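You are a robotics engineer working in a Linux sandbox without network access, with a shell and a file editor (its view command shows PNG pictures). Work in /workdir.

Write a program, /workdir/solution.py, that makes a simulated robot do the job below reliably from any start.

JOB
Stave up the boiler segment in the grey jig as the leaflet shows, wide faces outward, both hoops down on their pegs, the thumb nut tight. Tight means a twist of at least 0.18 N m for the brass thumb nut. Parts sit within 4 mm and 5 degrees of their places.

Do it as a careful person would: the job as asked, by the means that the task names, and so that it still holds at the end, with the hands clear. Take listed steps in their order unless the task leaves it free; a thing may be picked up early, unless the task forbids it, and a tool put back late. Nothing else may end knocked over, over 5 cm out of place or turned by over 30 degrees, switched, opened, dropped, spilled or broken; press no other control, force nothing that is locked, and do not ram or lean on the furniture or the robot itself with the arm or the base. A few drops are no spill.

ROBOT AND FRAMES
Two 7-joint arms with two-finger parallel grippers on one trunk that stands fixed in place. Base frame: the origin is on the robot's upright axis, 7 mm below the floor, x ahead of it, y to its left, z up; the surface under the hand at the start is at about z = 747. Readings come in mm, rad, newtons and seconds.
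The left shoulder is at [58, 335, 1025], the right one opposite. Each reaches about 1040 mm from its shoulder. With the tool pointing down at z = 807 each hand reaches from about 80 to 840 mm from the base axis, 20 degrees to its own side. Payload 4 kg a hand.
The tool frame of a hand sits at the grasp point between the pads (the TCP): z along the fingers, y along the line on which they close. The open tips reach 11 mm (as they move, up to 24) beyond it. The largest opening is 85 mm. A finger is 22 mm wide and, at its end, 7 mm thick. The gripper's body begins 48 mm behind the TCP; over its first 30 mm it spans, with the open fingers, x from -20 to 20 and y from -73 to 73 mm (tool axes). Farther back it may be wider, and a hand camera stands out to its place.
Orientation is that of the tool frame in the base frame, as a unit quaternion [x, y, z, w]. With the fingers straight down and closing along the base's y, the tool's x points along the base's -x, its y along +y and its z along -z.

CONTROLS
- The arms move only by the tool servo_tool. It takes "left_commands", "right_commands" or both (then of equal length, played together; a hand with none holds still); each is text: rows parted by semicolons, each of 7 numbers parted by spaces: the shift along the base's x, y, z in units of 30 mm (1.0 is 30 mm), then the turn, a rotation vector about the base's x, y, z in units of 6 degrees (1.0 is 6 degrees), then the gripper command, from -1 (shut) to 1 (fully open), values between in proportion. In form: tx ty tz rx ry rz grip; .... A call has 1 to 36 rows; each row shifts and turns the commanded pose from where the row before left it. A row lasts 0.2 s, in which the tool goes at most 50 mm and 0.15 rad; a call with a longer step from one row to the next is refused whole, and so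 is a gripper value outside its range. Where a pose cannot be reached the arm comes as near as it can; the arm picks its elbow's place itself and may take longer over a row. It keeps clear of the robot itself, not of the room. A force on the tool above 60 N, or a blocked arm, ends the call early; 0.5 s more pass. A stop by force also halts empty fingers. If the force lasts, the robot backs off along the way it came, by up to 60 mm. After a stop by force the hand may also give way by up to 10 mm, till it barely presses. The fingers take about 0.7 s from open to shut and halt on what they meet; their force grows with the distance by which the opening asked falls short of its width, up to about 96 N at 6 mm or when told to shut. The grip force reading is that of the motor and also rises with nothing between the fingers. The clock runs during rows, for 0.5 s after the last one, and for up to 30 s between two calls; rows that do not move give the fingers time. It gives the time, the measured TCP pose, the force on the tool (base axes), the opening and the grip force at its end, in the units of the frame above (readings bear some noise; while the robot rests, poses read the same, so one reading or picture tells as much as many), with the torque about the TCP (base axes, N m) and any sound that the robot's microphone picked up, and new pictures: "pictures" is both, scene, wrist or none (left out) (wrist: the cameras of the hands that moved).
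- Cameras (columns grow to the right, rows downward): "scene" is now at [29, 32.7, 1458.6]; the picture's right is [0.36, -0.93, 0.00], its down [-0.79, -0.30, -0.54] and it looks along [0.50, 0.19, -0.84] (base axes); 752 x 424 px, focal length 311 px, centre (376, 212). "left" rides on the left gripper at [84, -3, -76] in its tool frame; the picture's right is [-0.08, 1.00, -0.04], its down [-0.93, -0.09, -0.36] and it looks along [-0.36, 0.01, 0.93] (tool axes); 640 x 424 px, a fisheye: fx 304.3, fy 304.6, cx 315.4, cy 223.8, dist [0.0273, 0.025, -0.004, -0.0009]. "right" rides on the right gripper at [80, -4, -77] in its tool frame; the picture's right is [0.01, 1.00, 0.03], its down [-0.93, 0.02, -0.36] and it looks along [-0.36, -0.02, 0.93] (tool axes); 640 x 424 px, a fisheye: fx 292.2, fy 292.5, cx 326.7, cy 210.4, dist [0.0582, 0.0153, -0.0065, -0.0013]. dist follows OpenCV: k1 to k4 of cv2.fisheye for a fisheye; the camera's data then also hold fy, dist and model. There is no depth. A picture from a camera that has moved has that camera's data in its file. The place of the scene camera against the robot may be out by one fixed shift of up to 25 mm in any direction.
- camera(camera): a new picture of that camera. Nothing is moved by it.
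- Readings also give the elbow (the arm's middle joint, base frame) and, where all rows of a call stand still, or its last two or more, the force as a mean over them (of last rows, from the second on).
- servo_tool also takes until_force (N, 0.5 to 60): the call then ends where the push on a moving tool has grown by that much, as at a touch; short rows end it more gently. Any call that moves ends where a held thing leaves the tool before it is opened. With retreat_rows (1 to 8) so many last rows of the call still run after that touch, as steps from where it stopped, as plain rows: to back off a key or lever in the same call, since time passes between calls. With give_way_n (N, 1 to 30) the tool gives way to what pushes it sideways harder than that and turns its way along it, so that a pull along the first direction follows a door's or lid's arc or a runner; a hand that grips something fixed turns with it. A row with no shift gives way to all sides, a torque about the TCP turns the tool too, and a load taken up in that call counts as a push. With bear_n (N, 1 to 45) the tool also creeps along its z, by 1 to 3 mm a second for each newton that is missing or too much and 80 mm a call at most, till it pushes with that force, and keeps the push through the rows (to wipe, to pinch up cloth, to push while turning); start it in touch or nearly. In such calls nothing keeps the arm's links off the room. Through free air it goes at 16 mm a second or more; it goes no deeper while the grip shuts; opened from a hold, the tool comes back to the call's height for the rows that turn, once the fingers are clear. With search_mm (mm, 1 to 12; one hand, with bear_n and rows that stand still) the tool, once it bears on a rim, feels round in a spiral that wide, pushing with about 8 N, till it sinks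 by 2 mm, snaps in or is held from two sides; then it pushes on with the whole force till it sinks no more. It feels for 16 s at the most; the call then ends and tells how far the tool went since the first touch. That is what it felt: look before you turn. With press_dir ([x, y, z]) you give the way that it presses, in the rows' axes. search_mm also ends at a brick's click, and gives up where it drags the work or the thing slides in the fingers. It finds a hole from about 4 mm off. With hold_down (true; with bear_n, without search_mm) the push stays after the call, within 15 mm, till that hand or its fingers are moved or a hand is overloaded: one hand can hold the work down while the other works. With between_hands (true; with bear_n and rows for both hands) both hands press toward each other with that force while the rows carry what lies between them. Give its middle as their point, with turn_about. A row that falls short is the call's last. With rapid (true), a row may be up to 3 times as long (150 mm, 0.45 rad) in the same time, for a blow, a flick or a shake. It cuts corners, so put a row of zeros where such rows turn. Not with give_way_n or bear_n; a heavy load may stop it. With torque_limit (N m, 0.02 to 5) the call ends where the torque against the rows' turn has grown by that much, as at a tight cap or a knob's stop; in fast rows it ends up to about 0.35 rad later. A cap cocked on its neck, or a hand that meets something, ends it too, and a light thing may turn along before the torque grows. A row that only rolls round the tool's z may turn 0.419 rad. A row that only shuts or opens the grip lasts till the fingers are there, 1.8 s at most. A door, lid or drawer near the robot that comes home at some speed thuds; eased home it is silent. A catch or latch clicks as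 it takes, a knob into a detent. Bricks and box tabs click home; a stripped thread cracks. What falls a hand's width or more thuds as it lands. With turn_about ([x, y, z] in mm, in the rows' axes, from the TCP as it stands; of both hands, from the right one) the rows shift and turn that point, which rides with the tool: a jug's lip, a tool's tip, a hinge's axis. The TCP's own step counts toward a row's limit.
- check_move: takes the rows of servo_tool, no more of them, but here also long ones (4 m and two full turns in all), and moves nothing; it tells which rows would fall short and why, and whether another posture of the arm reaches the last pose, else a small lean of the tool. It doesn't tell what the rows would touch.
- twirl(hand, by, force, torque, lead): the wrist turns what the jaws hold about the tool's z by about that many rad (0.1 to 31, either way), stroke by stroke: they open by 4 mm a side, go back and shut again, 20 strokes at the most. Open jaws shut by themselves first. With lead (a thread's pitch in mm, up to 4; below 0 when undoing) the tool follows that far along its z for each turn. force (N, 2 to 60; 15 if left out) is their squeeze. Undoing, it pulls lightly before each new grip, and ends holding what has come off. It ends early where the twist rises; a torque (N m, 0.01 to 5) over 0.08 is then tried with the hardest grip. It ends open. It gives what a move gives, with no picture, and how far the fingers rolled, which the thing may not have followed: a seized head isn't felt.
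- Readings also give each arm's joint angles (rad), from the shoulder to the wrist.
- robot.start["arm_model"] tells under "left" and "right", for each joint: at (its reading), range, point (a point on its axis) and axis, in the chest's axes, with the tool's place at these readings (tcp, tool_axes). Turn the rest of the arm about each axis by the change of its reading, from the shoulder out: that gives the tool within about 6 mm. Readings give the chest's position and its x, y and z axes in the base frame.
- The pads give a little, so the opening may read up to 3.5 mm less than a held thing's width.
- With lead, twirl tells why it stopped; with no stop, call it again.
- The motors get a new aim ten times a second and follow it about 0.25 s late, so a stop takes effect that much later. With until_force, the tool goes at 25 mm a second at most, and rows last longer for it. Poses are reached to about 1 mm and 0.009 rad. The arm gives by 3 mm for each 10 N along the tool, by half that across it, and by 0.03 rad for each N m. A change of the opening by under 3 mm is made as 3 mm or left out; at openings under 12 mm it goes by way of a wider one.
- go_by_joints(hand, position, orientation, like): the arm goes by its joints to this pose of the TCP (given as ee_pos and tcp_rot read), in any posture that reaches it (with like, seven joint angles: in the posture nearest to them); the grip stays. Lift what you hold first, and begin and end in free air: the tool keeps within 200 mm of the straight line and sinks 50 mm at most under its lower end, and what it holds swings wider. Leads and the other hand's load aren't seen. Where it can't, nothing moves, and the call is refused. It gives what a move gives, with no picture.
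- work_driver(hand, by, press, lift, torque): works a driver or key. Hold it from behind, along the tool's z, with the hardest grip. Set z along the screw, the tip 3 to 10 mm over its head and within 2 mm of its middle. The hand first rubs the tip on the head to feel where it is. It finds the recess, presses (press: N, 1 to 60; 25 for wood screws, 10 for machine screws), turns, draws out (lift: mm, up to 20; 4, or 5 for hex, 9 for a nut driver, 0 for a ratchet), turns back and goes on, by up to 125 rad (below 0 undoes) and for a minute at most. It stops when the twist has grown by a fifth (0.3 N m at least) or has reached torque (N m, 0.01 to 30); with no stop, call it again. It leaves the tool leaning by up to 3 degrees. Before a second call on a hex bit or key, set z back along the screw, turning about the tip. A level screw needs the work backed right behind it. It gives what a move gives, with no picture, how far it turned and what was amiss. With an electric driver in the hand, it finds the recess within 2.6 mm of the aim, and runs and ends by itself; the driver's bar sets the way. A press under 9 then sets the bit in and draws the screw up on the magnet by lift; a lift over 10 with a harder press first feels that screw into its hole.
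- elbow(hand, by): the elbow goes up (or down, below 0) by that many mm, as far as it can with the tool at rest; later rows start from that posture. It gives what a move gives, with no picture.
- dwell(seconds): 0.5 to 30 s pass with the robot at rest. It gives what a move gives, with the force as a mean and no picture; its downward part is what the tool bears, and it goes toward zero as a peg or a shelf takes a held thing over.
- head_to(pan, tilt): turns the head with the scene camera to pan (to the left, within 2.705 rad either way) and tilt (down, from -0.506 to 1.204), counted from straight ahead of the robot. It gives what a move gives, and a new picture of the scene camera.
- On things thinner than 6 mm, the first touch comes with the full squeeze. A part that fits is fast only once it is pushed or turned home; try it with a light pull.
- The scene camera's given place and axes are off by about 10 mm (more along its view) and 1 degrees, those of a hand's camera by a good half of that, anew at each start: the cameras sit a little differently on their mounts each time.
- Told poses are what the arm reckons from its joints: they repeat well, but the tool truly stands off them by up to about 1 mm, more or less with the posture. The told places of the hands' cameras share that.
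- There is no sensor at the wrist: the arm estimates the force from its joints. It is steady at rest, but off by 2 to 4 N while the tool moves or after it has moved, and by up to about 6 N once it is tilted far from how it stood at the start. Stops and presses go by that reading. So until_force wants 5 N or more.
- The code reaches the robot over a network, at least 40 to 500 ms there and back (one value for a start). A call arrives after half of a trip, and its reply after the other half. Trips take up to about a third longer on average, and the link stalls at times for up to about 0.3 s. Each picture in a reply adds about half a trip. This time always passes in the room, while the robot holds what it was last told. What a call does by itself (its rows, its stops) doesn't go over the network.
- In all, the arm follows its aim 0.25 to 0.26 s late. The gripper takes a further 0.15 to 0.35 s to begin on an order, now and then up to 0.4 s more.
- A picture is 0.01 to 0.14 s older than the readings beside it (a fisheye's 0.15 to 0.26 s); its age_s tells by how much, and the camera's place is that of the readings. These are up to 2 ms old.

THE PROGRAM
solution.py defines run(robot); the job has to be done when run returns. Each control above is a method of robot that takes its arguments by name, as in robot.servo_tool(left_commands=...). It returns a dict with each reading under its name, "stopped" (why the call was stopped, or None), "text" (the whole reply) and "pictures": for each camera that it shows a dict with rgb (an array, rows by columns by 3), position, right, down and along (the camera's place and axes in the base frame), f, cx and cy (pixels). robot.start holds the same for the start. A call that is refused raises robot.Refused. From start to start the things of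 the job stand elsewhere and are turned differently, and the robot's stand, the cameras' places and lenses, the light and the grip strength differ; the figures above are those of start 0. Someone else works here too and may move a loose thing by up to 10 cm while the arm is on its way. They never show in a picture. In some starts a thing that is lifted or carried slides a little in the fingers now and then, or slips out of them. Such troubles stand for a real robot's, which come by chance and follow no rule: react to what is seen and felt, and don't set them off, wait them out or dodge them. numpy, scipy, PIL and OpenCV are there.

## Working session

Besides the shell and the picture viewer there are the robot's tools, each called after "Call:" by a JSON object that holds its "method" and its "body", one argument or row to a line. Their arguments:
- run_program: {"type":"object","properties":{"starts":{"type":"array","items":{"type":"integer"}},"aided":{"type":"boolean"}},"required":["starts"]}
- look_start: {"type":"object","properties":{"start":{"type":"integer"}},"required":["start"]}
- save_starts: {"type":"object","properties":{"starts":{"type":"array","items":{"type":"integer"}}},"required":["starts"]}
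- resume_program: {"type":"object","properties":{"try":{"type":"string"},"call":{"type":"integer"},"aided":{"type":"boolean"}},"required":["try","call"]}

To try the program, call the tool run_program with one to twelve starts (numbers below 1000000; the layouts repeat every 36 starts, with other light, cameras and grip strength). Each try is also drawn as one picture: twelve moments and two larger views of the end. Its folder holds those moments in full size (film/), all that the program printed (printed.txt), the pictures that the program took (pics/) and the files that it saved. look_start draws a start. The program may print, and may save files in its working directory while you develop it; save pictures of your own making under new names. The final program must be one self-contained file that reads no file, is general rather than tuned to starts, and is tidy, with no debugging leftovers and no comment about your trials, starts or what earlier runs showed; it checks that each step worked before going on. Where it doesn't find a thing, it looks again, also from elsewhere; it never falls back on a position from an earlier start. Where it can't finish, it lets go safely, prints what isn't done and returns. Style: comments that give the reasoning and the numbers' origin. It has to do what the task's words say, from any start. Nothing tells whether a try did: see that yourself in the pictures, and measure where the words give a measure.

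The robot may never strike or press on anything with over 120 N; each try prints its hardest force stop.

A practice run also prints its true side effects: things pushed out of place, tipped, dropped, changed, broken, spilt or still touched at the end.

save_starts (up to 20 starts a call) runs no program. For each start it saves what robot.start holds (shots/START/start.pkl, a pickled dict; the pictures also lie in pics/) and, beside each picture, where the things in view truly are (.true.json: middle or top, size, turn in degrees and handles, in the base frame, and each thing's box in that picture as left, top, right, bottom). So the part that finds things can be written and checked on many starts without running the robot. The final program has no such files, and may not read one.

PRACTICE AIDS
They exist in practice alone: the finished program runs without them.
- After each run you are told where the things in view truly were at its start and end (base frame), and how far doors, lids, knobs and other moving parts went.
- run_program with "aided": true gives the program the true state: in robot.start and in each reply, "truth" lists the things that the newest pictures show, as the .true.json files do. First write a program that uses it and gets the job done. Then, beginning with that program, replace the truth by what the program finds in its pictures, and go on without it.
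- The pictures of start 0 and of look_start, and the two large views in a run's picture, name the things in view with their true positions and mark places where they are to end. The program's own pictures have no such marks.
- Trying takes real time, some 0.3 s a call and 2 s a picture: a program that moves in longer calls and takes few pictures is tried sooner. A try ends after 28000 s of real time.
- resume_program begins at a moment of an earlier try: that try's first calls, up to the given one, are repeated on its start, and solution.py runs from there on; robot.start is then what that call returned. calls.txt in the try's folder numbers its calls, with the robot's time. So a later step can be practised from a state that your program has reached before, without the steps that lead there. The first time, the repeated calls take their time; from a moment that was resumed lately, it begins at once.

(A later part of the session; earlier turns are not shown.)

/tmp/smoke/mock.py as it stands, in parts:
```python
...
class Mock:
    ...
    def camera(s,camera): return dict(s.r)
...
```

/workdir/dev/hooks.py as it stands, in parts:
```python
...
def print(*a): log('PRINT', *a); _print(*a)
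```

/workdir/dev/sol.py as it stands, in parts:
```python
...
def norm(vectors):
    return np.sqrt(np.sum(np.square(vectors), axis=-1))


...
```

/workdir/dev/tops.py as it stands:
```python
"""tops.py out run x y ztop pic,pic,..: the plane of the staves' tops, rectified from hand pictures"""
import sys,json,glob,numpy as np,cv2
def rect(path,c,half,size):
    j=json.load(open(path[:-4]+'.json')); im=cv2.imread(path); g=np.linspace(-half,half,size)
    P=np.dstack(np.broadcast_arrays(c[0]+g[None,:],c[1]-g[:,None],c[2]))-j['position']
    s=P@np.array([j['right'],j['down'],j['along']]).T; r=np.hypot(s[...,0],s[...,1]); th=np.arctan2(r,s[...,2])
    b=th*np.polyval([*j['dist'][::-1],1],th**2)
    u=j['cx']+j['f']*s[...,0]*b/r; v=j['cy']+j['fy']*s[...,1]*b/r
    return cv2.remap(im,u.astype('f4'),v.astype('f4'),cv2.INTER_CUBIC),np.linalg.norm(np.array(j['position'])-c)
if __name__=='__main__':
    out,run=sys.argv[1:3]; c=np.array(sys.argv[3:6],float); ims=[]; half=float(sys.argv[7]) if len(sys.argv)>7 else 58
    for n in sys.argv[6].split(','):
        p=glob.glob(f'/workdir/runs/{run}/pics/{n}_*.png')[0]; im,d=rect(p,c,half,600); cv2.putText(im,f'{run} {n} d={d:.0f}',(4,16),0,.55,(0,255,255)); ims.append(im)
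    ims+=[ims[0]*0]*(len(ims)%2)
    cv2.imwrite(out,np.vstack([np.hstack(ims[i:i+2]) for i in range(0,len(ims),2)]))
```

View /tmp/v/a.png

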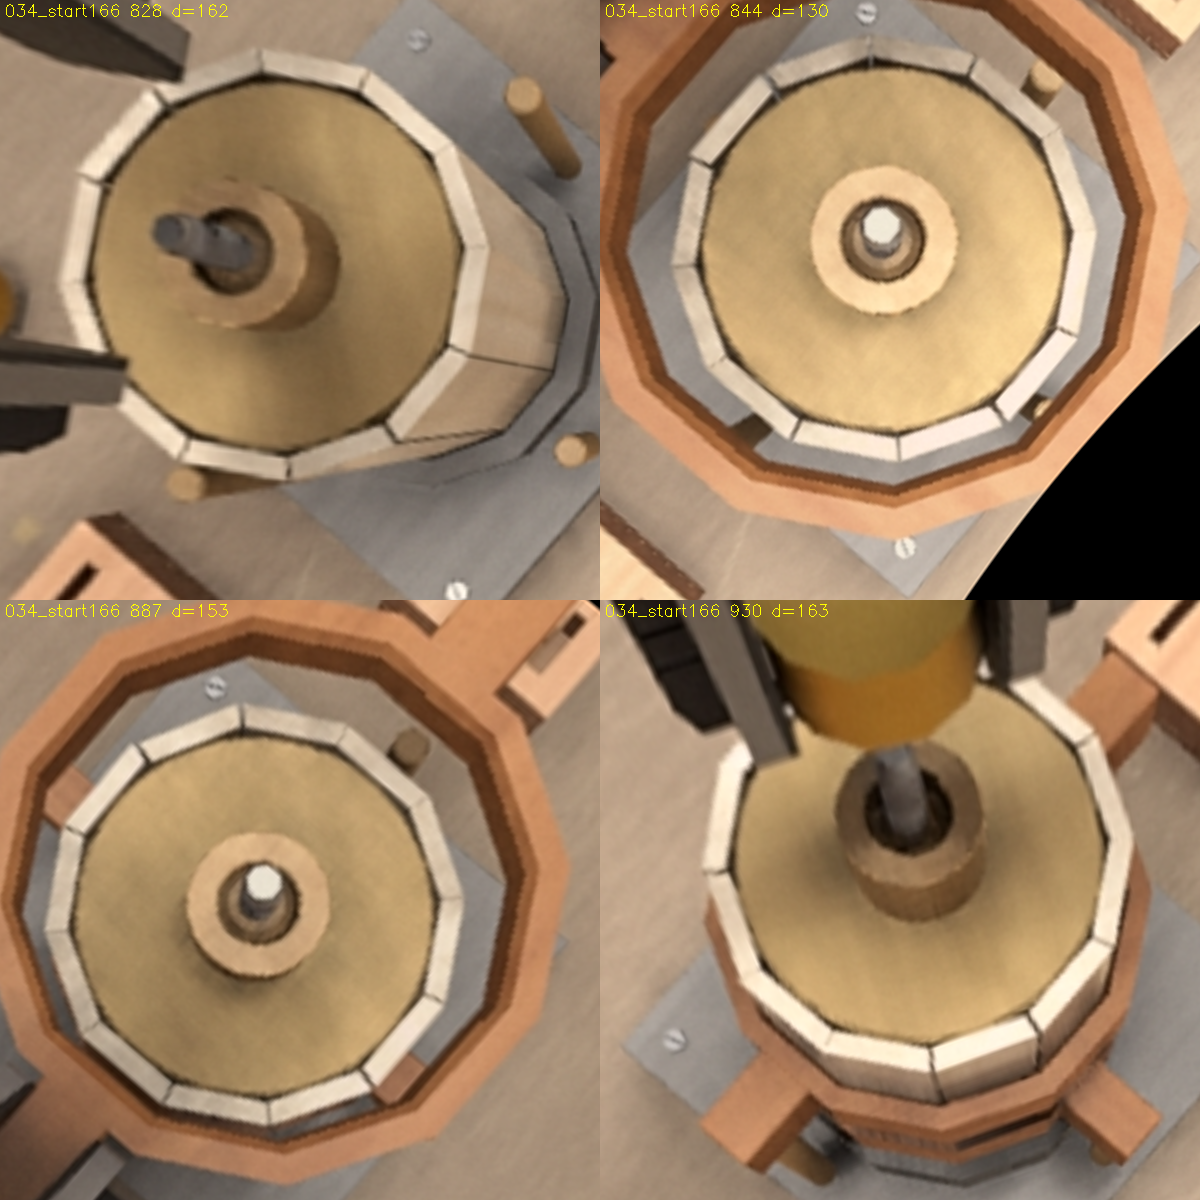

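View /tmp/v/b.png

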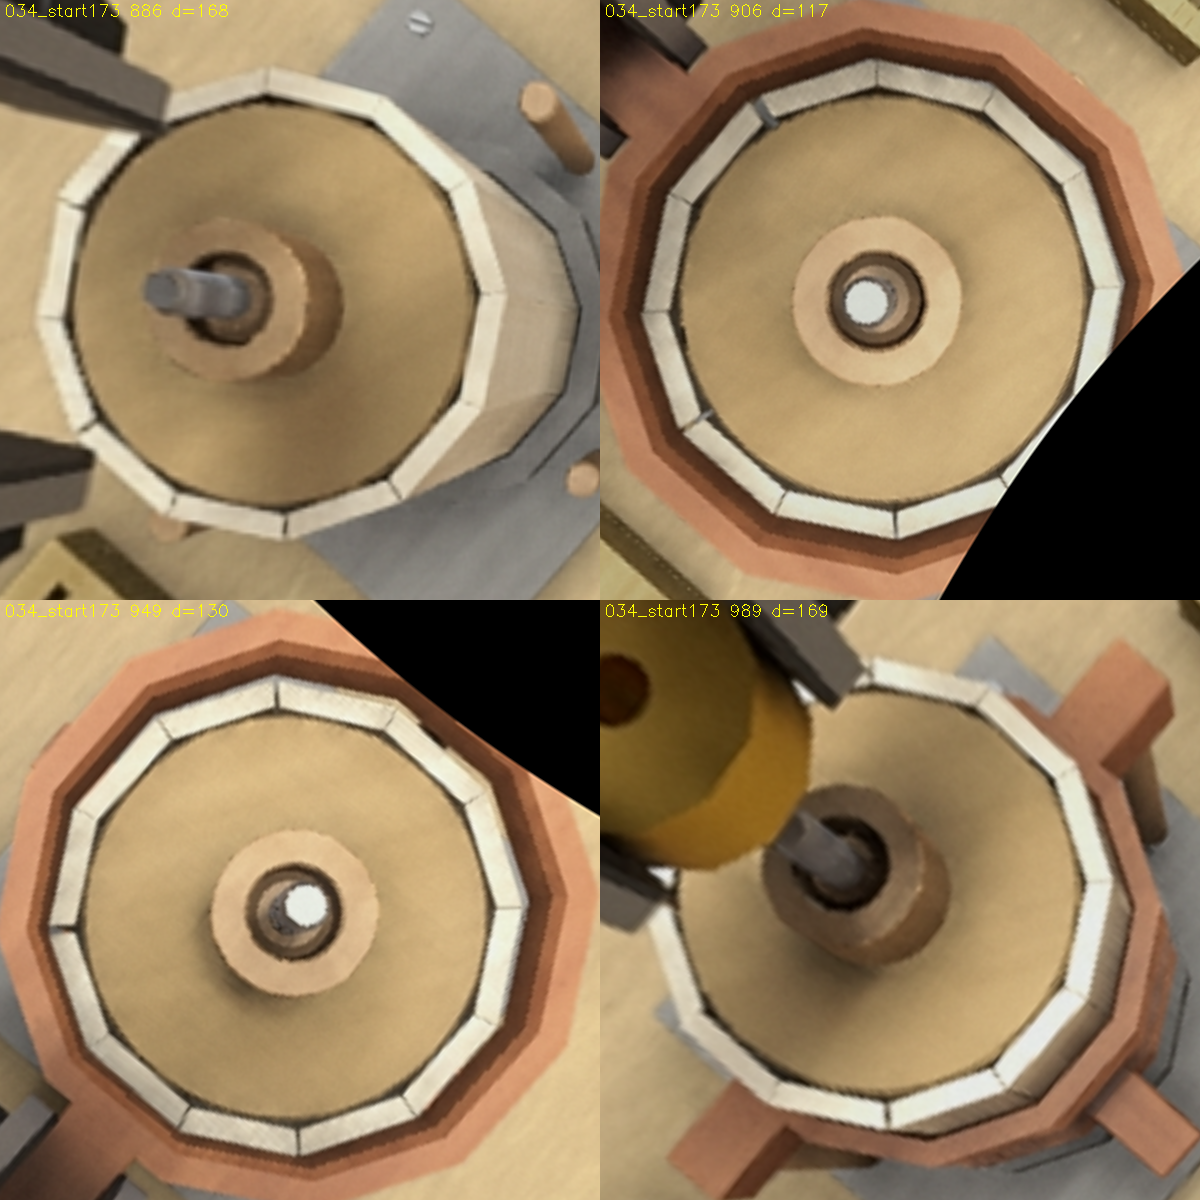

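```bash
cd /workdir/dev; python3 tops.py /tmp/v/a.png 034_start167 600 -102 795 491,493,495,514 110; ls ../runs/034_start170/pics | grep png | tail -42 | tr '\n' ' '; grep -c twirl ../runs/034_*/calls.txt
```

```text
335_left.png 338_left.png 340_left.png 346_left.png 352_left.png 355_left.png 358_left.png 360_left.png 362_left.png 368_left.png 377_left.png 379_left.png 381_left.png 383_left.png 398_left.png 400_left.png 402_left.png 405_left.png 407_left.png 413_left.png 421_left.png 423_left.png 425_left.png 428_left.png 443_left.png 445_left.png 447_left.png 449_left.png 451_left.png 455_left.png 457_left.png 459_left.png 461_left.png 463_left.png 465_left.png 468_left.png 470_left.png 472_left.png 474_left.png 476_left.png 482_left.png 493_left.png ../runs/034_start161/calls.txt:3
../runs/034_start162/calls.txt:3
../runs/034_start163/calls.txt:3
../runs/034_start165/calls.txt:4
../runs/034_start166/calls.txt:3
../runs/034_start167/calls.txt:3
../runs/034_start169/calls.txt:3
../runs/034_start170/calls.txt:3
../runs/034_start171/calls.txt:8
../runs/034_start172/calls.txt:3
../runs/034_start173/calls.txt:3
../runs/034_start176/calls.txt:4
```

View /tmp/v/a.png

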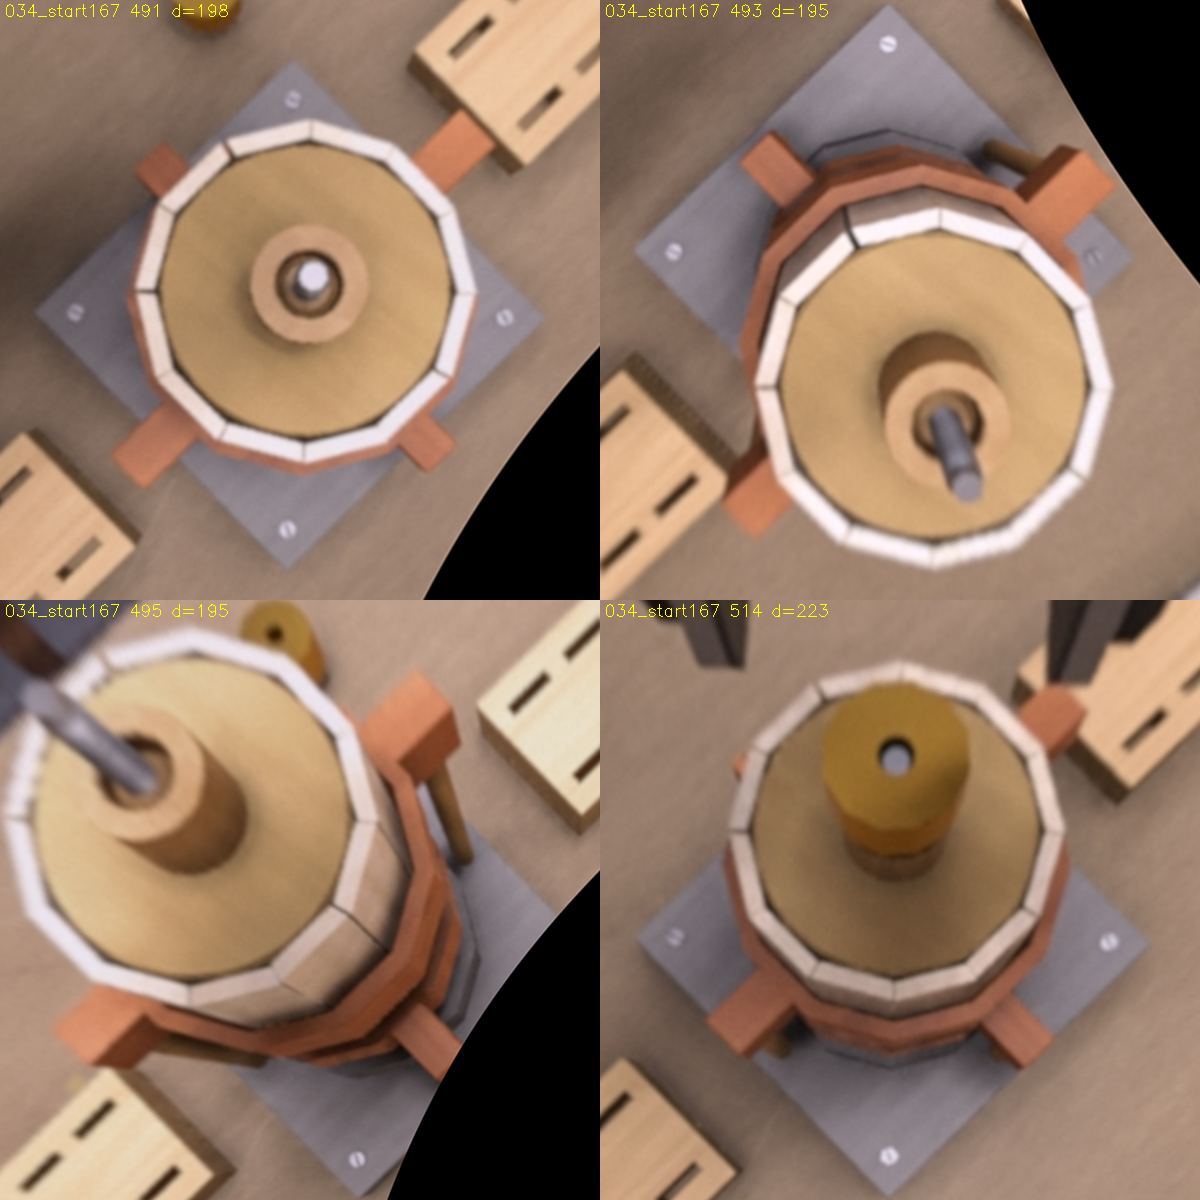

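```bash
cd /workdir/dev; python3 tops.py /tmp/v/a.png 034_start170 625 126 843 352,368,413,443; tail -32 ../runs/034_start171/calls.txt | tr '\n' '|'; echo; ls ../runs/034_start171/pics | grep png | tail -6 | tr '\n' ' '; echo; tail -12 ../runs/034_start161/calls.txt | tr '\n' '|'
```

```text
409 959.7 s camera|410 962.9 s servo_tool|411 963.3 s camera|412 968.8 s servo_tool|413 969.2 s camera|414 972.8 s servo_tool|415 973.2 s camera|416 980.0 s servo_tool|417 980.3 s camera|418 981.7 s servo_tool|419 983.8 s servo_tool|420 986.0 s servo_tool|421 987.5 s servo_tool|422 993.9 s servo_tool|423 994.2 s camera|424 996.6 s servo_tool|425 999.5 s servo_tool|426 1064.4 s twirl|427 1066.8 s twirl|428 1069.2 s twirl|429 1071.6 s twirl|430 1074.0 s twirl|431 1076.4 s twirl|432 1078.3 s servo_tool|433 1078.6 s camera|434 1081.7 s servo_tool|435 1083.2 s servo_tool|436 1149.8 s twirl|437 1220.1 s twirl|438 1222.0 s servo_tool|439 1222.4 s camera|440 1226.6 s servo_tool|
462_right.png 464_right.png 467_right.png 473_right.png 484_right.png 492_right.png 
410 905.0 s servo_tool|411 906.4 s servo_tool|412 911.8 s servo_tool|413 912.1 s camera|414 914.3 s servo_tool|415 916.9 s servo_tool|416 978.8 s twirl|417 1040.5 s twirl|418 1094.8 s twirl|419 1096.6 s servo_tool|420 1096.8 s camera|421 1102.5 s servo_tool|
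```

View /tmp/v/a.png

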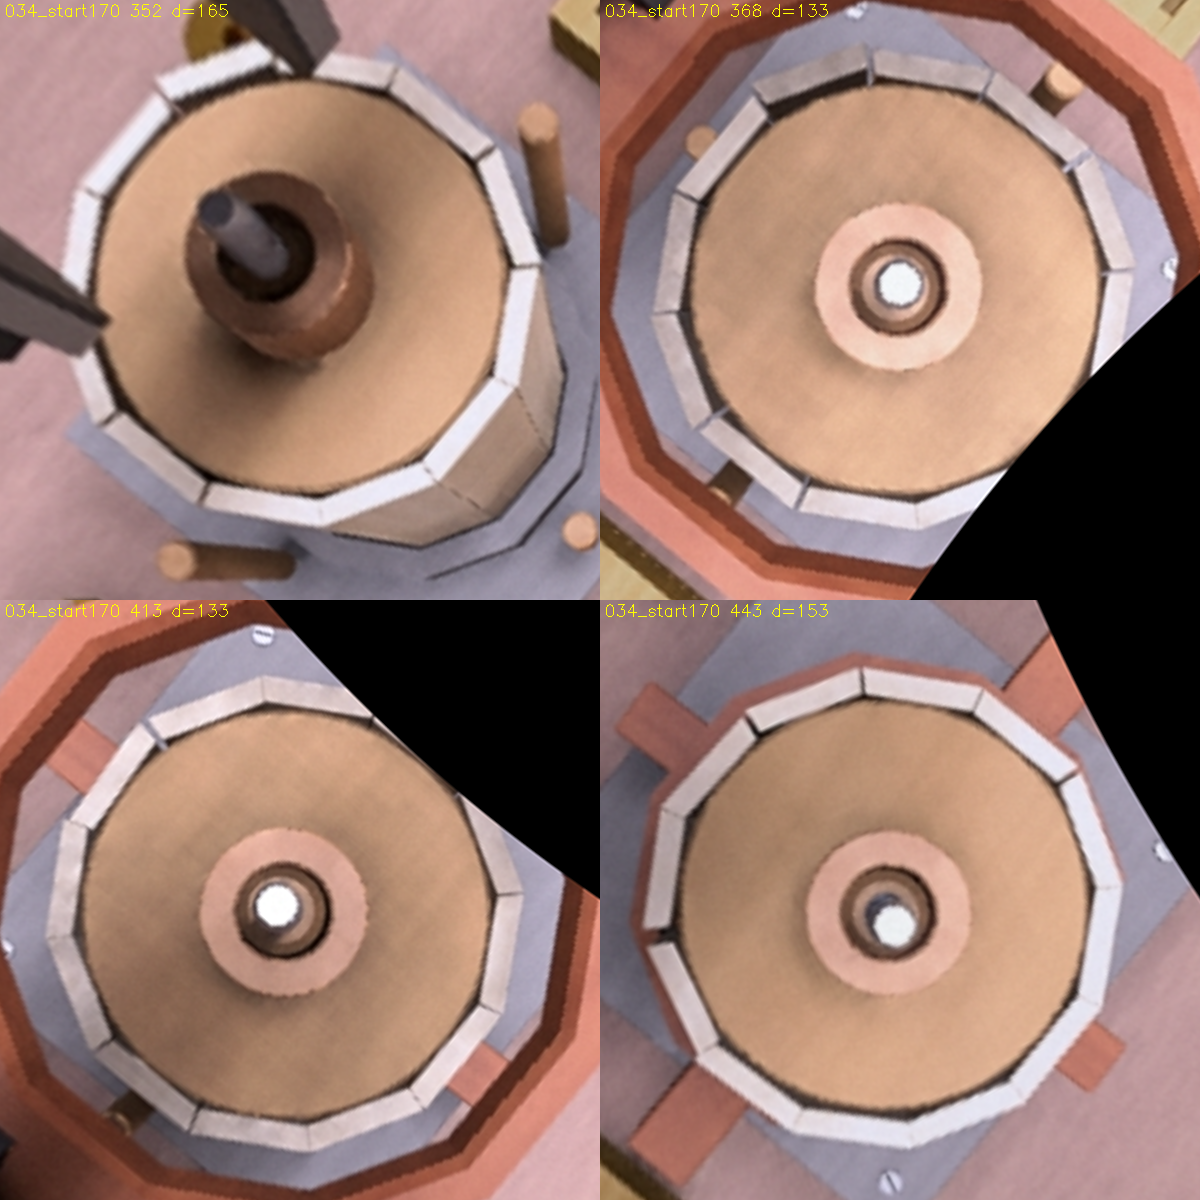

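```bash
cd /workdir; cp solution.py dev/final_034.py; cat > solution.py <<'EOF'
def run(robot):
    print(robot.start["text"][:1500])
    for k in range(3):
        r = robot.twirl(hand="right", by=31, force=20, torque=0.27, lead=1.25)
        print("-----", k, r["stopped"]); print("\n".join(l for l in r["text"].split("\n") if not l.startswith(("left","chest","head")))[:1500])
    robot.camera(camera="right")
EOF
```

```text
(no output)
```

Call:
{"method": "resume_program", "body": {
  "try": "034_start171",
  "call": 425
}}

```text
start 171: the program ran to its end; ended at 1070 s after 4 calls; force stops 0; side effects: the hand isn't clear of bs stave; bs nut was turned back after it was tightened; picture: runs/035_start171/film.png
truly, at the start (base frame, mm): bossed former middle [549.0, 134.0, 750.0], turned 62.0 degrees; bossed former middle [386.0, 10.0, 750.0], turned -138.0 degrees; long spacer sleeve middle [656.0, 251.0, 763.0], turned 59.0 degrees; bevelled stave middle [716.0, 134.0, 785.0], turned -140.0 degrees; bevelled stave middle [690.0, 112.0, 785.0], turned -140.0 degrees; bevelled stave middle [664.0, 90.0, 785.0], turned -140.0 degrees; bevelled stave middle [743.0, 102.0, 785.0], turned -140.0 degrees; bevelled stave middle [717.0, 80.0, 785.0], turned -140.0 degrees; bevelled stave middle [691.0, 57.0, 785.0], turned -140.0 degrees; bevelled stave middle [444.0, -95.0, 785.0], turned -140.0 degrees; bevelled stave middle [418.0, -118.0, 785.0], turned -140.0 degrees; bevelled stave middle [391.0, -140.0, 785.0], turned -140.0 degrees; bevelled stave middle [471.0, -128.0, 785.0], turned -140.0 degrees; bevelled stave middle [445.0, -150.0, 785.0], turned -140.0 degrees; bevelled stave middle [419.0, -172.0, 785.0], turned -140.0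 degrees; clamping hoop middle [780.0, 35.0, 744.0], turned -127.0 degrees
truly, at the end (base frame, mm): bossed former middle [574.0, -27.0, 763.0], turned 62.0 degrees; bossed former middle [574.0, -27.0, 840.0], turned -121.0 degrees; long spacer sleeve middle [574.0, -27.0, 802.0], turned 28.0 degrees; bevelled stave middle [589.0, 12.0, 795.0], turned 158.0 degrees; bevelled stave middle [606.0, -1.0, 795.0], turned 129.0 degrees; bevelled stave middle [548.0, 6.0, 795.0], turned -141.0 degrees; bevelled stave middle [613.0, -42.0, 795.0], turned 68.0 degrees; bevelled stave middle [567.0, 14.0, 795.0], turned -172.0 degrees; bevelled stave middle [615.0, -20.0, 795.0], turned 99.0 degrees; bevelled stave middle [600.0, -59.0, 795.0], turned 38.0 degrees; bevelled stave middle [559.0, -65.0, 795.0], turned -23.0 degrees; bevelled stave middle [542.0, -53.0, 795.0], turned -52.0 degrees; bevelled stave middle [535.0, -11.0, 795.0], turned -112.0 degrees; bevelled stave middle [580.0, -68.0, 795.0], turned 8.0 degrees; bevelled stave middle [533.0, -32.0, 795.0], turned -82.0 degrees; clamping hoop middle [574.0, -27.0, 786.0], turned -50.0 degrees
time_s: 999.5
left_ee_pos: [308.2, 413.8, 1065.0]
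left_tcp_rot: [0.707, 0.707, -0.001, -0.001]
left_contact_force: [0.5, 0.7, -2.6]
left_moment: [0.01, 0.17, -0.09]
left_gripper_width: 26.9
left_finger_force: 0.0
left_joint angles: [-0.047, -0.115, 0.248, 1.902, 0.03, 1.354, -1.285]
left_elbow: [13.0, 333.1, 1442.9]
right_ee_pos: [574.9, -25.9, 886.1]
right_tcp_rot: [0.819, 0.574, -0.001, 0.001]
right_contact_force: [1.9, 0.6, -0.7]
right_moment: [-0.17, 0.4, -0.11]
right_gripper_width: 32.4
right_finger_force: 72.1
right_joint angles: [0.079, 1.152, -1.302, 1.11, 1.079, 1.536, 0.101]
right_elbow: [441.0, -309.9, 1201.9]
right joints allow a turn about the tool's z of: [4.189, -2.967]
chest position: [-0.0, 0.0, 1024.9]
chest axes: [[1.0, 0.0, 0.0], [0.0, 1.0, 0.0], [0.0, 0.0, 1.0]]
head pan, tilt: [0.07, 0.967]
stopped in row 8 (right hand): the force on the tool changed by as much as was asked; the commanded pose now lies on the row's line, as far along as the tool got
----- 0 the grip shut on nothing
time_s: 1064.4
right_ee_pos: [547.6, -17.2, 871.1]
right_tcp_rot: [1.0, 0.023, 0.005, 0.005]
right_contact_force: [0.1, -0.5, -0.1]
right_mean force: [0.07, -0.47, -0.13]
right_moment: [-0.08, 0.05, -0.17]
right_gripper_width: 0.0
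right_finger_force: 56.8
right_joint angles: [1.127, 1.107, 1.34, 1.283, -1.052, 1.491, 0.127]
right_elbow: [231.9, 8.1, 1207.9]
fingers rolled: 4.765
strokes: 7
stopped: the grip shut on nothing
----- 1 the jaws are shut, and hold nothing
time_s: 1066.8
right_ee_pos: [547.6, -17.2, 871.0]
right_tcp_rot: [1.0, 0.023, 0.005, 0.005]
right_contact_force: [0.1, -0.5, -0.1]
right_mean force: [0.16, -0.51, -0.08]
right_moment: [-0.07, 0.04, -0.16]
right_gripper_width: 0.0
right_finger_force: 57.7
right_joint angles: [1.127, 1.107, 1.34, 1.283, -1.052, 1.491, 0.127]
right_elbow: [231.9, 7.9, 1206.9]
fingers rolled: 0.0
strokes: 0
stopped: the jaws are shut, and hold nothing
----- 2 the jaws are shut, and hold nothing
time_s: 1069.2
right_ee_pos: [547.6, -17.2, 871.0]
right_tcp_rot: [1.0, 0.023, 0.005, 0.005]
right_contact_force: [0.2, -0.5, 0.0]
right_mean force: [0.15, -0.52, -0.07]
right_moment: [-0.09, 0.05, -0.16]
right_gripper_width: 0.0
right_finger_force: 57.4
right_joint angles: [1.127, 1.107, 1.34, 1.283, -1.052, 1.491, 0.127]
right_elbow: [231.9, 7.9, 1206.9]
fingers rolled: 0.0
strokes: 0
stopped: the jaws are shut, and hold nothing
```

View /workdir/runs/035_start171/film.png

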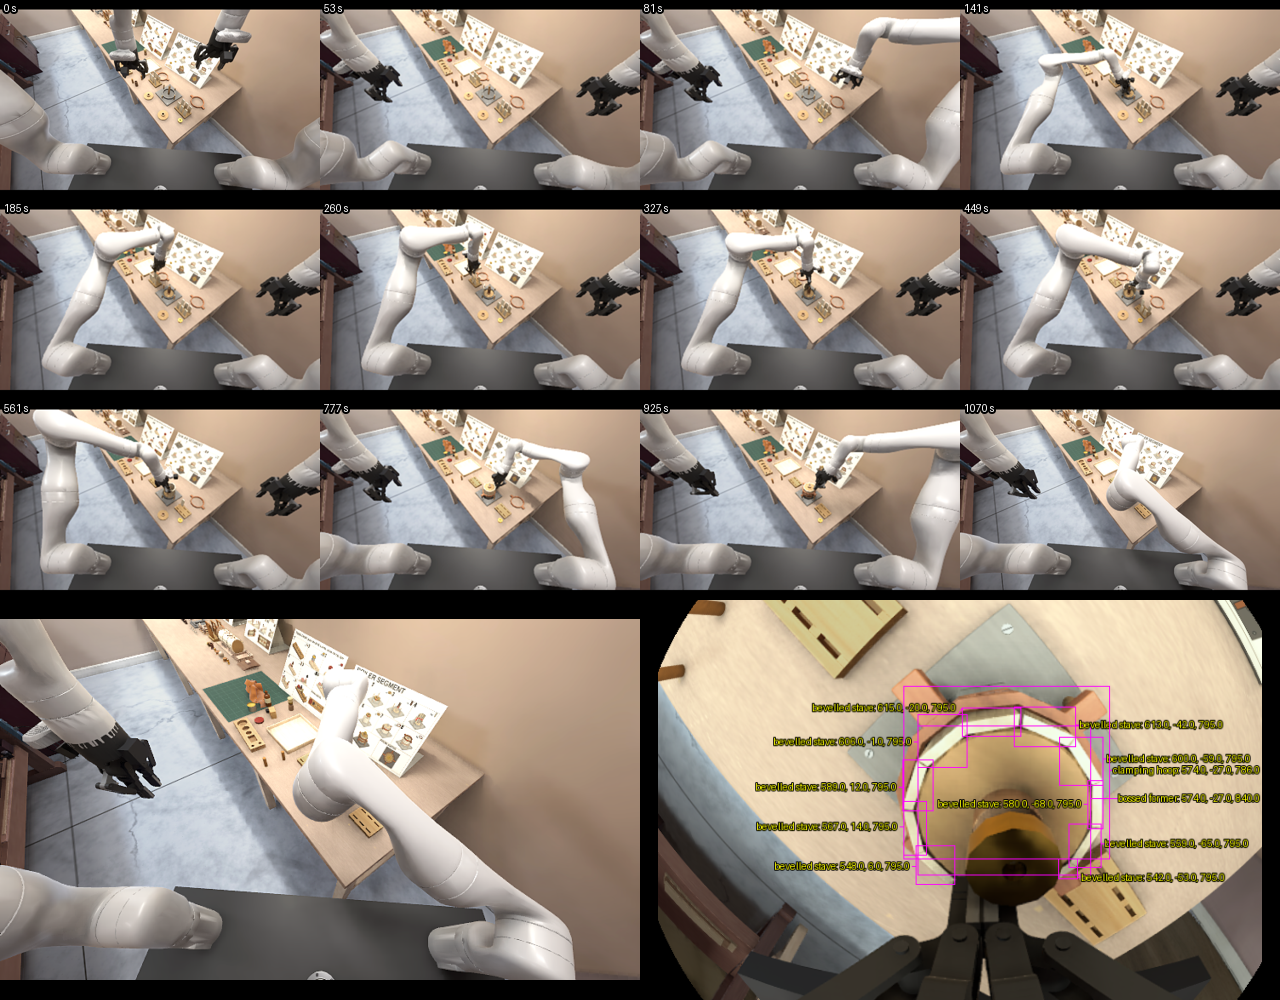

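```bash
cd /workdir; cat > solution.py <<'EOF'
def run(robot):
    print(robot.start["arm_model"]["right"] if "arm_model" in robot.start else robot.start.keys())
    for k in range(9):
        r = robot.twirl(hand="right", by=1.25, force=20, torque=0.27, lead=1.25)
        print(k, r["time_s"], r["stopped"], r["right_ee_pos"], r["right_tcp_rot"], r["right_joint angles"], r["right_elbow"], r["right_contact_force"], r["right_moment"], r.get("fingers rolled"), r.get("strokes"))
EOF
```

```text
(no output)
```

Call:
{"method": "resume_program", "body": {
  "try": "034_start171",
  "call": 425
}}

```text
start 171: the program ran to its end; ended at 1128 s after 9 calls; force stops 0; side effects: the hand isn't clear of bs former; picture: runs/036_start171/film.png
truly, at the start (base frame, mm): bossed former middle [549.0, 134.0, 750.0], turned 62.0 degrees; bossed former middle [386.0, 10.0, 750.0], turned -138.0 degrees; long spacer sleeve middle [656.0, 251.0, 763.0], turned 59.0 degrees; bevelled stave middle [716.0, 134.0, 785.0], turned -140.0 degrees; bevelled stave middle [690.0, 112.0, 785.0], turned -140.0 degrees; bevelled stave middle [664.0, 90.0, 785.0], turned -140.0 degrees; bevelled stave middle [743.0, 102.0, 785.0], turned -140.0 degrees; bevelled stave middle [717.0, 80.0, 785.0], turned -140.0 degrees; bevelled stave middle [691.0, 57.0, 785.0], turned -140.0 degrees; bevelled stave middle [444.0, -95.0, 785.0], turned -140.0 degrees; bevelled stave middle [418.0, -118.0, 785.0], turned -140.0 degrees; bevelled stave middle [391.0, -140.0, 785.0], turned -140.0 degrees; bevelled stave middle [471.0, -128.0, 785.0], turned -140.0 degrees; bevelled stave middle [445.0, -150.0, 785.0], turned -140.0 degrees; bevelled stave middle [419.0, -172.0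, 785.0], turned -140.0 degrees; clamping hoop middle [780.0, 35.0, 744.0], turned -127.0 degrees
truly, at the end (base frame, mm): bossed former middle [574.0, -26.0, 840.0], turned -110.0 degrees; bevelled stave middle [605.0, 0.0, 795.0], turned 130.0 degrees; bevelled stave middle [547.0, 5.0, 795.0], turned -140.0 degrees; bevelled stave middle [613.0, -41.0, 795.0], turned 69.0 degrees; bevelled stave middle [567.0, 14.0, 795.0], turned -170.0 degrees; bevelled stave middle [615.0, -19.0, 795.0], turned 101.0 degrees; bevelled stave middle [601.0, -58.0, 795.0], turned 41.0 degrees; bevelled stave middle [560.0, -66.0, 795.0], turned -21.0 degrees; bevelled stave middle [542.0, -54.0, 795.0], turned -49.0 degrees; bevelled stave middle [535.0, -13.0, 795.0], turned -109.0 degrees; bevelled stave middle [582.0, -68.0, 795.0], turned 10.0 degrees; bevelled stave middle [533.0, -35.0, 795.0], turned -78.0 degrees; clamping hoop middle [574.0, -26.0, 786.0], turned -49.0 degrees; clamping hoop middle [574.0, -27.0, 813.0], turned -140.0 degrees; brass thumb nut middle [574.0, -27.0, 865.0], turned 121.0 degrees; filler wax stick middle [730.0, 218.0, 762.0], turned -115.0 degrees
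{'at': [-0.12811, 0.27663, -0.75102, 1.28212, 0.18919, 1.65056, 2.54609], 'range': [[-3.05433, 3.05433], [-2.19911, 2.19911], [-3.05433, 3.05433], [0.03491, 2.53073], [-3.05433, 3.05433], [-2.04204, 2.04204], [-3.05433, 3.05433]], 'point': [[60.0, -330.0, -128.4], [59.3, -335.3, 0.0], [115.5, -349.0, 202.4], [168.9, -351.2, 406.0], [338.2, -230.8, 424.4], [425.9, -172.1, 433.1], [426.3, -171.9, 265.6]], 'axis': [[0.0, 0.0, 1.0], [0.1278, 0.9918, 0.0], [-0.2708, 0.0349, -0.962], [-0.5577, 0.8089, 0.1863], [-0.8293, -0.5527, -0.0826], [-0.5545, 0.8322, -0.0011], [-0.003, -0.0007, 1.0]], 'slides': [False, False, False, False, False, False, False], 'tcp': [426.8, -171.8, 123.6], 'tool_axes': [[-1.0, 0.0077, -0.003], [0.0076, 1.0, 0.0007], [0.003, 0.0007, -1.0]]}
0 1006.7 None [575.1, -26.2, 885.6] [1.0, -0.016, 0.0, -0.001] [0.236, 0.915, -0.672, 1.122, 0.543, 1.272, -0.894] [384.2, -259.0, 1283.8] [-0.3, 0.2, -0.6] [-0.07, 0.0, -0.1] 1.257 2
1 1014.6 None [574.9, -27.4, 885.6] [0.802, -0.597, 0.0, 0.0] [0.468, 0.822, -0.131, 1.138, 0.103, 1.189, -1.873] [336.8, -195.9, 1312.0] [0.2, -0.5, -0.2] [-0.02, 0.09, -0.1] 1.257 2
2 1022.4 None [574.7, -27.3, 885.5] [-0.301, 0.953, 0.002, -0.001] [0.684, 0.824, 0.326, 1.152, -0.257, 1.206, -2.892] [304.0, -138.9, 1309.0] [0.4, -0.4, -0.3] [-0.12, 0.16, -0.2] 1.257 2
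3 1044.8 None [574.9, -27.5, 886.1] [-0.675, 0.738, 0.004, -0.002] [0.6, 0.819, 0.157, 1.136, -0.129, 1.203, -2.107] [316.9, -159.9, 1311.7] [0.9, 0.3, 0.3] [0.07, 0.09, -0.09] 1.257 2
4 1059.7 None [575.2, -26.8, 886.3] [-0.593, 0.805, 0.007, -0.002] [0.63, 0.822, 0.227, 1.136, -0.192, 1.21, -2.278] [312.9, -152.0, 1310.0] [0.2, 0.7, -1.1] [-0.23, -0.12, -0.21] 1.257 2
5 1074.8 None [575.1, -27.3, 886.2] [-0.505, 0.863, 0.01, 0.001] [0.66, 0.82, 0.293, 1.152, -0.25, 1.203, -2.447] [308.1, -145.1, 1311.0] [0.5, 0.0, 0.2] [-0.02, 0.13, -0.13] 1.257 2
6 1089.9 None [574.9, -27.3, 886.1] [-0.412, 0.911, 0.01, 0.003] [0.691, 0.82, 0.36, 1.164, -0.302, 1.199, -2.621] [302.0, -136.8, 1310.1] [0.0, -1.3, -1.2] [0.13, 0.06, -0.42] 1.257 2
7 1105.1 None [575.1, -27.1, 885.9] [-0.246, 0.969, 0.012, 0.001] [0.756, 0.838, 0.501, 1.169, -0.415, 1.222, -2.902] [293.0, -119.1, 1304.0] [0.0, 1.0, -0.3] [-0.16, -0.08, -0.2] 1.257 2
8 1127.7 None [574.9, -27.0, 886.3] [-0.627, 0.779, 0.006, 0.011] [0.675, 0.808, 0.316, 1.18, -0.265, 1.173, -2.138] [302.0, -142.9, 1313.9] [0.2, -0.5, 0.0] [0.09, 0.07, -0.21] 1.257 2
```

```bash
cd /workdir/dev; cat hooks.py | head -60; cat > /tmp/t.py <<'EOF'
import pickle,glob,numpy as np
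np.set_printoptions(precision=2,suppress=True,linewidth=200)
for d in sorted(glob.glob('/workdir/runs/03[23]_*')):
    M=pickle.load(open(d+'/meta.pkl','rb'))
    tw=[int(l.split()[0]) for l in open(d+'/calls.txt') if 'twirl' in l]
    if not tw: continue
    side='left' if 'left_ee_pos' in M[tw[0]] and np.linalg.norm(np.array(M[tw[0]]['left_ee_pos'])[2]-885)<40 else 'right'
    print(d[-12:],side)
    for n in [tw[0]-1,tw[0],tw[-1]]:
        r=M[n]; print('   ',n,r['time_s'],np.array(r[side+'_ee_pos']),np.array(r[side+'_joint angles']),np.array(r[side+'_elbow']).round(),r.get('fingers rolled'),r.get('strokes'))
EOF
python3 - < /tmp/t.py
```

```text
# ---- development hooks ----
import time as _time, traceback as _tb, pickle as _pk, sys as _sys
np.set_printoptions(suppress=True, precision=2, linewidth=220)
def log(*a):
    with open('log.txt', 'a') as f: f.write(' '.join(map(str, a)) + '\n')
_KNOWN = ('time_s', 'left_', 'right_', 'chest', 'head pan', 'left joints allow', 'right joints allow')
_call0 = Link.call; _N = [0]; _META = {}
def _call(self, control, **k):
    _N[0] += 1
    r = _call0(self, control, **k)
    side = k.get('hand') or k.get('camera') or ('left' if 'left_commands' in k else 'right')
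    ex = [l.replace('the force on the tool changed by as much as was asked', 'touch').split('; the commanded pose now lies')[0] for l in r['text'].split('\n') if l and not l.startswith(_KNOWN)]
    names = [f.name for f in _tb.extract_stack()[:-1] if f.name not in ('follow', 'go', 'nudge', 'call', 'wrapped', 'move')][-2:]
    q = self.reply
    if side in ('left', 'right'):
        _META[_N[0]] = {key: q[key] for key in q if key.startswith(side)}
        log('#%d' % _N[0], q['time_s'], side[0], control[:5], '/'.join(names), q[side + '_ee_pos'], 'F', q[side + '_contact_force'], 'w', q[side + '_gripper_width'], q[side + '_finger_force'], 'j', np.round(q[side + '_joint angles'], 1).tolist(), *([] if control == 'camera' else ex))
    return r
Link.call = _call
_run0 = run
def run(robot):
    t = _time.process_time()
    try: _run0(robot)
    except Exception: log(_tb.format_exc()); print(_tb.format_exc()[-300:])
    _pk.dump(_META, open('meta.pkl', 'wb')); log('cpu', _time.process_time() - t)
def _rel(a, b):
    d = inverse(a) @ b
    return np.r_[d[:3, 3], turn_between(np.eye(4), d)].round(1).tolist()
def _wrap(cls, name, after=None, before=None):
    f = getattr(cls, name)
    def wrapped(*a, **k):
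        pre = before(*a, **k) if before else None
        r = f(*a, **k)
        if after: after(pre, r, *a, **k)
        return r
    setattr(cls, name, wrapped)
_J = []
def _state(s):
    _STATES[_N[0]] = dict(things=[(t.shape.name, t.pose.copy(), t.size, t in s.fitted) for t in s.things], mounts=[a.mount.pose.copy() for a in s.arms], loads=[(a.load.shape.name, a.held.copy()) if a.load else None for a in s.arms], aims=[(a.aim.copy(), a.opening) for a in s.arms])
    _pk.dump(_STATES, open('states.pkl', 'wb'))
_STATES = {}
_wrap(Eyes, 'survey', lambda p, r, s: (_state(s), log('SURVEY size', round(s.size, 3), s.jig.origin, [(t.shape.name[:4], round(float(t.support), 2), *apply(inverse(s.top), t.origin)[:2].round().tolist()) for t in s.things if t.shape is not STAVE])))
_wrap(Eyes, 'confirm', lambda p, r, s, t, *v: log('  confirm', t.shape.name, round(t.support, 2), _rel(p, t.pose)), lambda s, t, *v: (_state(s), t.pose.copy())[1])
_wrap(Hands, 'measure_load', lambda p, r, s, a: log('  inhand', a.load.shape.name, round(s.jig.support, 2), round(a.load.support, 2), _rel(p, a.held), '|', _true(s, a.load)), lambda s, a: (_state(s), a.held.copy())[1])
_wrap(Hands, 'pick', None, lambda s, t, p: log('PICK', t.shape.name, p.arm.side, round(p.cost, 2), 'tilt', round(angle(-Z, (t.pose @ p.grip.pose)[:3, 2])), 'at', apply(inverse(s.top), t.middle).round(), 'to', apply(inverse(s.top), p.goal[:3, 3]).round()))
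_wrap(Arm, 'carry', lambda p, r, a, pose, *x, **k: log('     off', _rel(pose, a.carried)))
_wrap(Eyes, 'search_for', lambda p, r, s, t, pl, g: log('FOUND', round(t.support, 2), apply(inverse(s.top), t.middle).round(1), 'axes z', t.pose[2, :3].round(2)), lambda s, t, pl, g: (_state(s), log('LOST', t.shape.name, apply(inverse(s.top), pl).round())))
_wrap(Job, 'plan_pressing', lambda p, r, s, *a: (_state(s), _J.append(r), log('PRESS', [(a.side, round(angle(-Z, t[:3, 2])), apply(inverse(s.top), apply(t, -HAND * Z)).round().tolist()) for a, t in r.items()])))
_wrap(Hands, 'together', lambda p, r, s, v, **k: k and log('PRESS short', [(a.tool - t)[:3, 3].round(1).tolist() for a, t in _J[-1].items()], [a.reading('contact_force').tolist() for a in _J[-1]]))
def _true(s, t):
    T = s.link.reply.get('truth') or []
    T = [x for x in (T['things'] if isinstance(T, dict) else T) if t.shape.name.split()[-1] in x['name'] and norm(t.middle - x['centre']) < 25]
    if not T: return ''
    x = min(T, key=lambda x: norm(t.middle - x['centre']))
    return 'true %s tilt %s/%.0f' % (tuple((x['centre'] - t.middle).round(1).tolist()), x['tilt'], angle(t.axis, Z))
_wrap(Eyes, 'inspect', lambda p, r, s, g: log('INSPECT', g.shape.name, round(g.support, 2), '>', round(r.support, 2), apply(inverse(s.top), r.middle).round(1), 'z', r.pose[2, :3].round(2), _true(s, r)), lambda s, g: _state(s))
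_wrap(Hands, 'shove', None, lambda s, t: (_state(s), log('DRAG', t.shape.name)))
_wrap(Hands, 'lay_aside', None, lambda s, a: (_state(s), log('ASIDE')))
_wrap(Job, 'check_ring', lambda p, r, s: log('RING', [round(float(t.support), 2) for t in s.ring]), lambda s: _state(s))
_wrap(Job, 'straighten', None, lambda s, t, seat: log('STRAIGHTEN', round(bearing(apply(inverse(s.top), seat[:3, 3]))) % 360, apply(inverse(seat), t.world(Z * STAVE.height)).round(1)))
032_start102 rightTraceback (most recent call last):
  File "<stdin>", line 10, in <module>
KeyError: 'time_s'
```

```bash
cd /workdir/dev; cat > /tmp/t.py <<'EOF'
import pickle,glob,numpy as np
np.set_printoptions(precision=1,suppress=True,linewidth=200)
def swivel(r,side):
    from scipy.spatial.transform import Rotation as R
    o=1 if side=='left' else -1
    sh=np.array([59,335*o,1025.]); w=np.array(r[side+'_ee_pos'])-309.4*R.from_quat(r[side+'_tcp_rot']).as_matrix()[:,2]
    l=(w-sh)/np.linalg.norm(w-sh); up=np.array([0,0,1.])-l*l[2]; up/=np.linalg.norm(up); e=np.array(r[side+'_elbow'])-sh
    return round(np.degrees(np.arctan2(e@(o*np.cross(up,l)),e@up)))
for d in sorted(glob.glob('/workdir/runs/03[23]_*')):
    M=pickle.load(open(d+'/meta.pkl','rb'))
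    T={int(l.split()[0]):float(l.split()[1]) for l in open(d+'/calls.txt')}
    tw=[int(l.split()[0]) for l in open(d+'/calls.txt') if 'twirl' in l]
    side='left' if 'left_ee_pos' in M[tw[0]] else 'right'
    p0=np.array(M[tw[0]-1][side+'_ee_pos'])
    print(d[-12:],side[0],p0.round(),' | '.join(f"sw{swivel(M[n],side)} j7 {M[n][side+'_joint angles'][6]:.1f} d{np.linalg.norm((np.array(M[n][side+'_ee_pos'])-p0)[:2]):.1f} {T[n]-T[n-1]:.0f}s" for n in [tw[0]-1]+tw))
EOF
python3 - < /tmp/t.py; grep -B1 twirl ../runs/034_*/calls.txt | awk '{split($1,a,"/"); k=a[3]; if ($4=="twirl") printf "%s ", int($2-p); else if ($1!="--") printf "\n%s: ", k; p=$2}'
```

```text
032_start102 r [635.  26. 898.] sw54 j7 1.6 d0.0 3s | sw-14 j7 -2.6 d1.4 67s | sw-17 j7 -2.8 d0.8 64s | sw-8 j7 -1.6 d1.3 56s
032_start105 l [446. 310. 891.] sw46 j7 1.3 d0.0 2s | sw47 j7 3.0 d0.8 63s | sw42 j7 3.1 d0.9 61s | sw42 j7 3.1 d1.0 60s | sw11 j7 0.8 d0.5 37s
032_start107 r [608. -20. 887.] sw-32 j7 1.6 d0.0 2s | sw-81 j7 -2.6 d1.4 68s | sw-82 j7 -2.6 d1.4 62s | sw-69 j7 0.2 d1.2 55s
/032_start74 l [610.  19. 884.] sw33 j7 -0.9 d0.0 2s | sw38 j7 2.9 d0.8 68s | sw36 j7 2.9 d1.4 62s | sw0 j7 -0.3 d0.7 40s
/032_start76 r [ 568. -150.  880.] sw51 j7 0.8 d0.0 2s | sw-31 j7 -3.1 d0.4 67s | sw-31 j7 -3.0 d0.8 61s | sw-19 j7 -2.1 d0.5 42s
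/032_start79 l [628.  30. 893.] sw24 j7 -1.6 d0.0 2s | sw35 j7 2.9 d0.1 67s | sw33 j7 2.7 d0.6 62s | sw16 j7 1.1 d0.9 42s
/032_start80 l [612. 104. 875.] sw43 j7 -0.1 d0.0 2s | sw40 j7 2.9 d0.9 64s | sw37 j7 2.8 d1.2 63s | sw25 j7 1.8 d1.2 42s
/032_start84 l [602.   6. 897.] sw71 j7 1.3 d0.0 3s | sw39 j7 2.9 d0.3 63s | sw35 j7 2.8 d0.1 61s | sw24 j7 1.8 d0.4 56s
/032_start86 l [608. -32. 877.] sw-54 j7 -0.4 d0.0 2s | sw-59 j7 2.9 d0.4 65s | sw-63 j7 2.7 d0.2 61s | sw-75 j7 0.2 d0.3 68s
/032_start88 r [548. -94. 897.] sw34 j7 0.4 d0.0 2s | sw-26 j7 -3.0 d1.0 67s | sw-28 j7 -3.0 d0.3 62s | sw-7 j7 -1.3 d0.4 41s
/032_start92 l [595. 140. 888.] sw70 j7 1.3 d0.0 3s | sw43 j7 2.9 d0.3 64s | sw39 j7 2.9 d0.2 62s | sw24 j7 1.8 d0.3 42s
/032_start96 l [ 470. -104.  776.] sw30 j7 1.6 d0.0 2s | sw30 j7 1.6 d1.2 63s | sw27 j7 1.7 d272.2 61s | sw27 j7 1.7 d272.2 62s | sw27 j7 1.7 d273.0 28s
033_start103 l [459.  17. 883.] sw53 j7 0.1 d0.0 2s | sw48 j7 3.0 d0.4 65s | sw43 j7 2.8 d0.4 61s | sw27 j7 1.7 d0.4 56s
033_start110 l [609.  19. 883.] sw61 j7 -0.1 d0.0 2s | sw39 j7 2.8 d0.1 64s | sw37 j7 2.9 d0.2 61s | sw12 j7 0.7 d0.2 41s
033_start115 l [628.  30. 895.] sw14 j7 -1.5 d0.0 2s | sw36 j7 2.9 d0.9 67s | sw32 j7 2.8 d1.4 62s | sw16 j7 1.2 d1.0 42s
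033_start132 l [653.  98. 901.] sw62 j7 0.9 d0.0 2s | sw36 j7 2.8 d1.1 64s | sw33 j7 2.8 d0.6 62s | sw33 j7 2.8 d0.6 62s | sw14 j7 1.0 d1.5 26s
/033_start73 l [578.  52. 895.] sw51 j7 1.3 d0.0 2s | sw41 j7 2.9 d0.4 65s | sw37 j7 2.8 d0.2 61s | sw9 j7 0.5 d0.4 55s
/033_start75 r [507.  -7. 888.] sw49 j7 -1.3 d0.0 2s | sw-24 j7 -3.0 d0.4 66s | sw-26 j7 -3.0 d0.7 63s | sw-8 j7 -1.5 d0.1 56s
/033_start77 l [582.  61. 888.] sw71 j7 1.3 d0.0 2s | sw43 j7 2.9 d0.3 62s | sw38 j7 2.8 d1.0 62s | sw24 j7 1.7 d0.2 57s
/033_start78 r [543. -52. 896.] sw58 j7 0.7 d0.0 2s | sw-26 j7 -3.0 d0.4 67s | sw-27 j7 -3.0 d1.5 61s | sw-1 j7 -0.7 d0.6 38s
/033_start81 r [595.  -1. 886.] sw-41 j7 -0.0 d0.0 2s | sw-80 j7 -2.6 d1.0 64s | sw-81 j7 -2.6 d1.3 62s | sw-81 j7 -2.6 d1.1 63s | sw-67 j7 0.5 d0.9 39s
/033_start82 l [590.  48. 880.] sw51 j7 0.8 d0.0 3s | sw40 j7 2.9 d0.4 65s | sw38 j7 2.9 d0.4 62s | sw38 j7 2.9 d0.3 63s | sw7 j7 0.3 d0.4 40s
/033_start85 r [572. -48. 887.] sw56 j7 -0.3 d0.0 3s | sw-25 j7 -2.9 d0.5 65s | sw-27 j7 -2.9 d0.1 63s | sw7 j7 -0.0 d0.3 40s
/033_start87 l [585. -28. 882.] sw56 j7 1.4 d0.0 2s | sw39 j7 2.9 d1.1 62s | sw35 j7 2.8 d1.1 61s | sw11 j7 0.7 d0.5 54s

034_start161: 61 61 54 
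034_start162: 63 61 53 
034_start163: 67 61 53 
034_start165: 66 61 62 26 
034_start166: 64 62 41 
034_start167: 66 60 41 
034_start169: 66 62 28 
034_start170: 64 62 70 
034_start171: 64 2 2 2 2 2 
034_start171: 66 70 
034_start172: 63 62 53 
034_start173: 65 60 39 
034_start176: 65 61 62 26 
```

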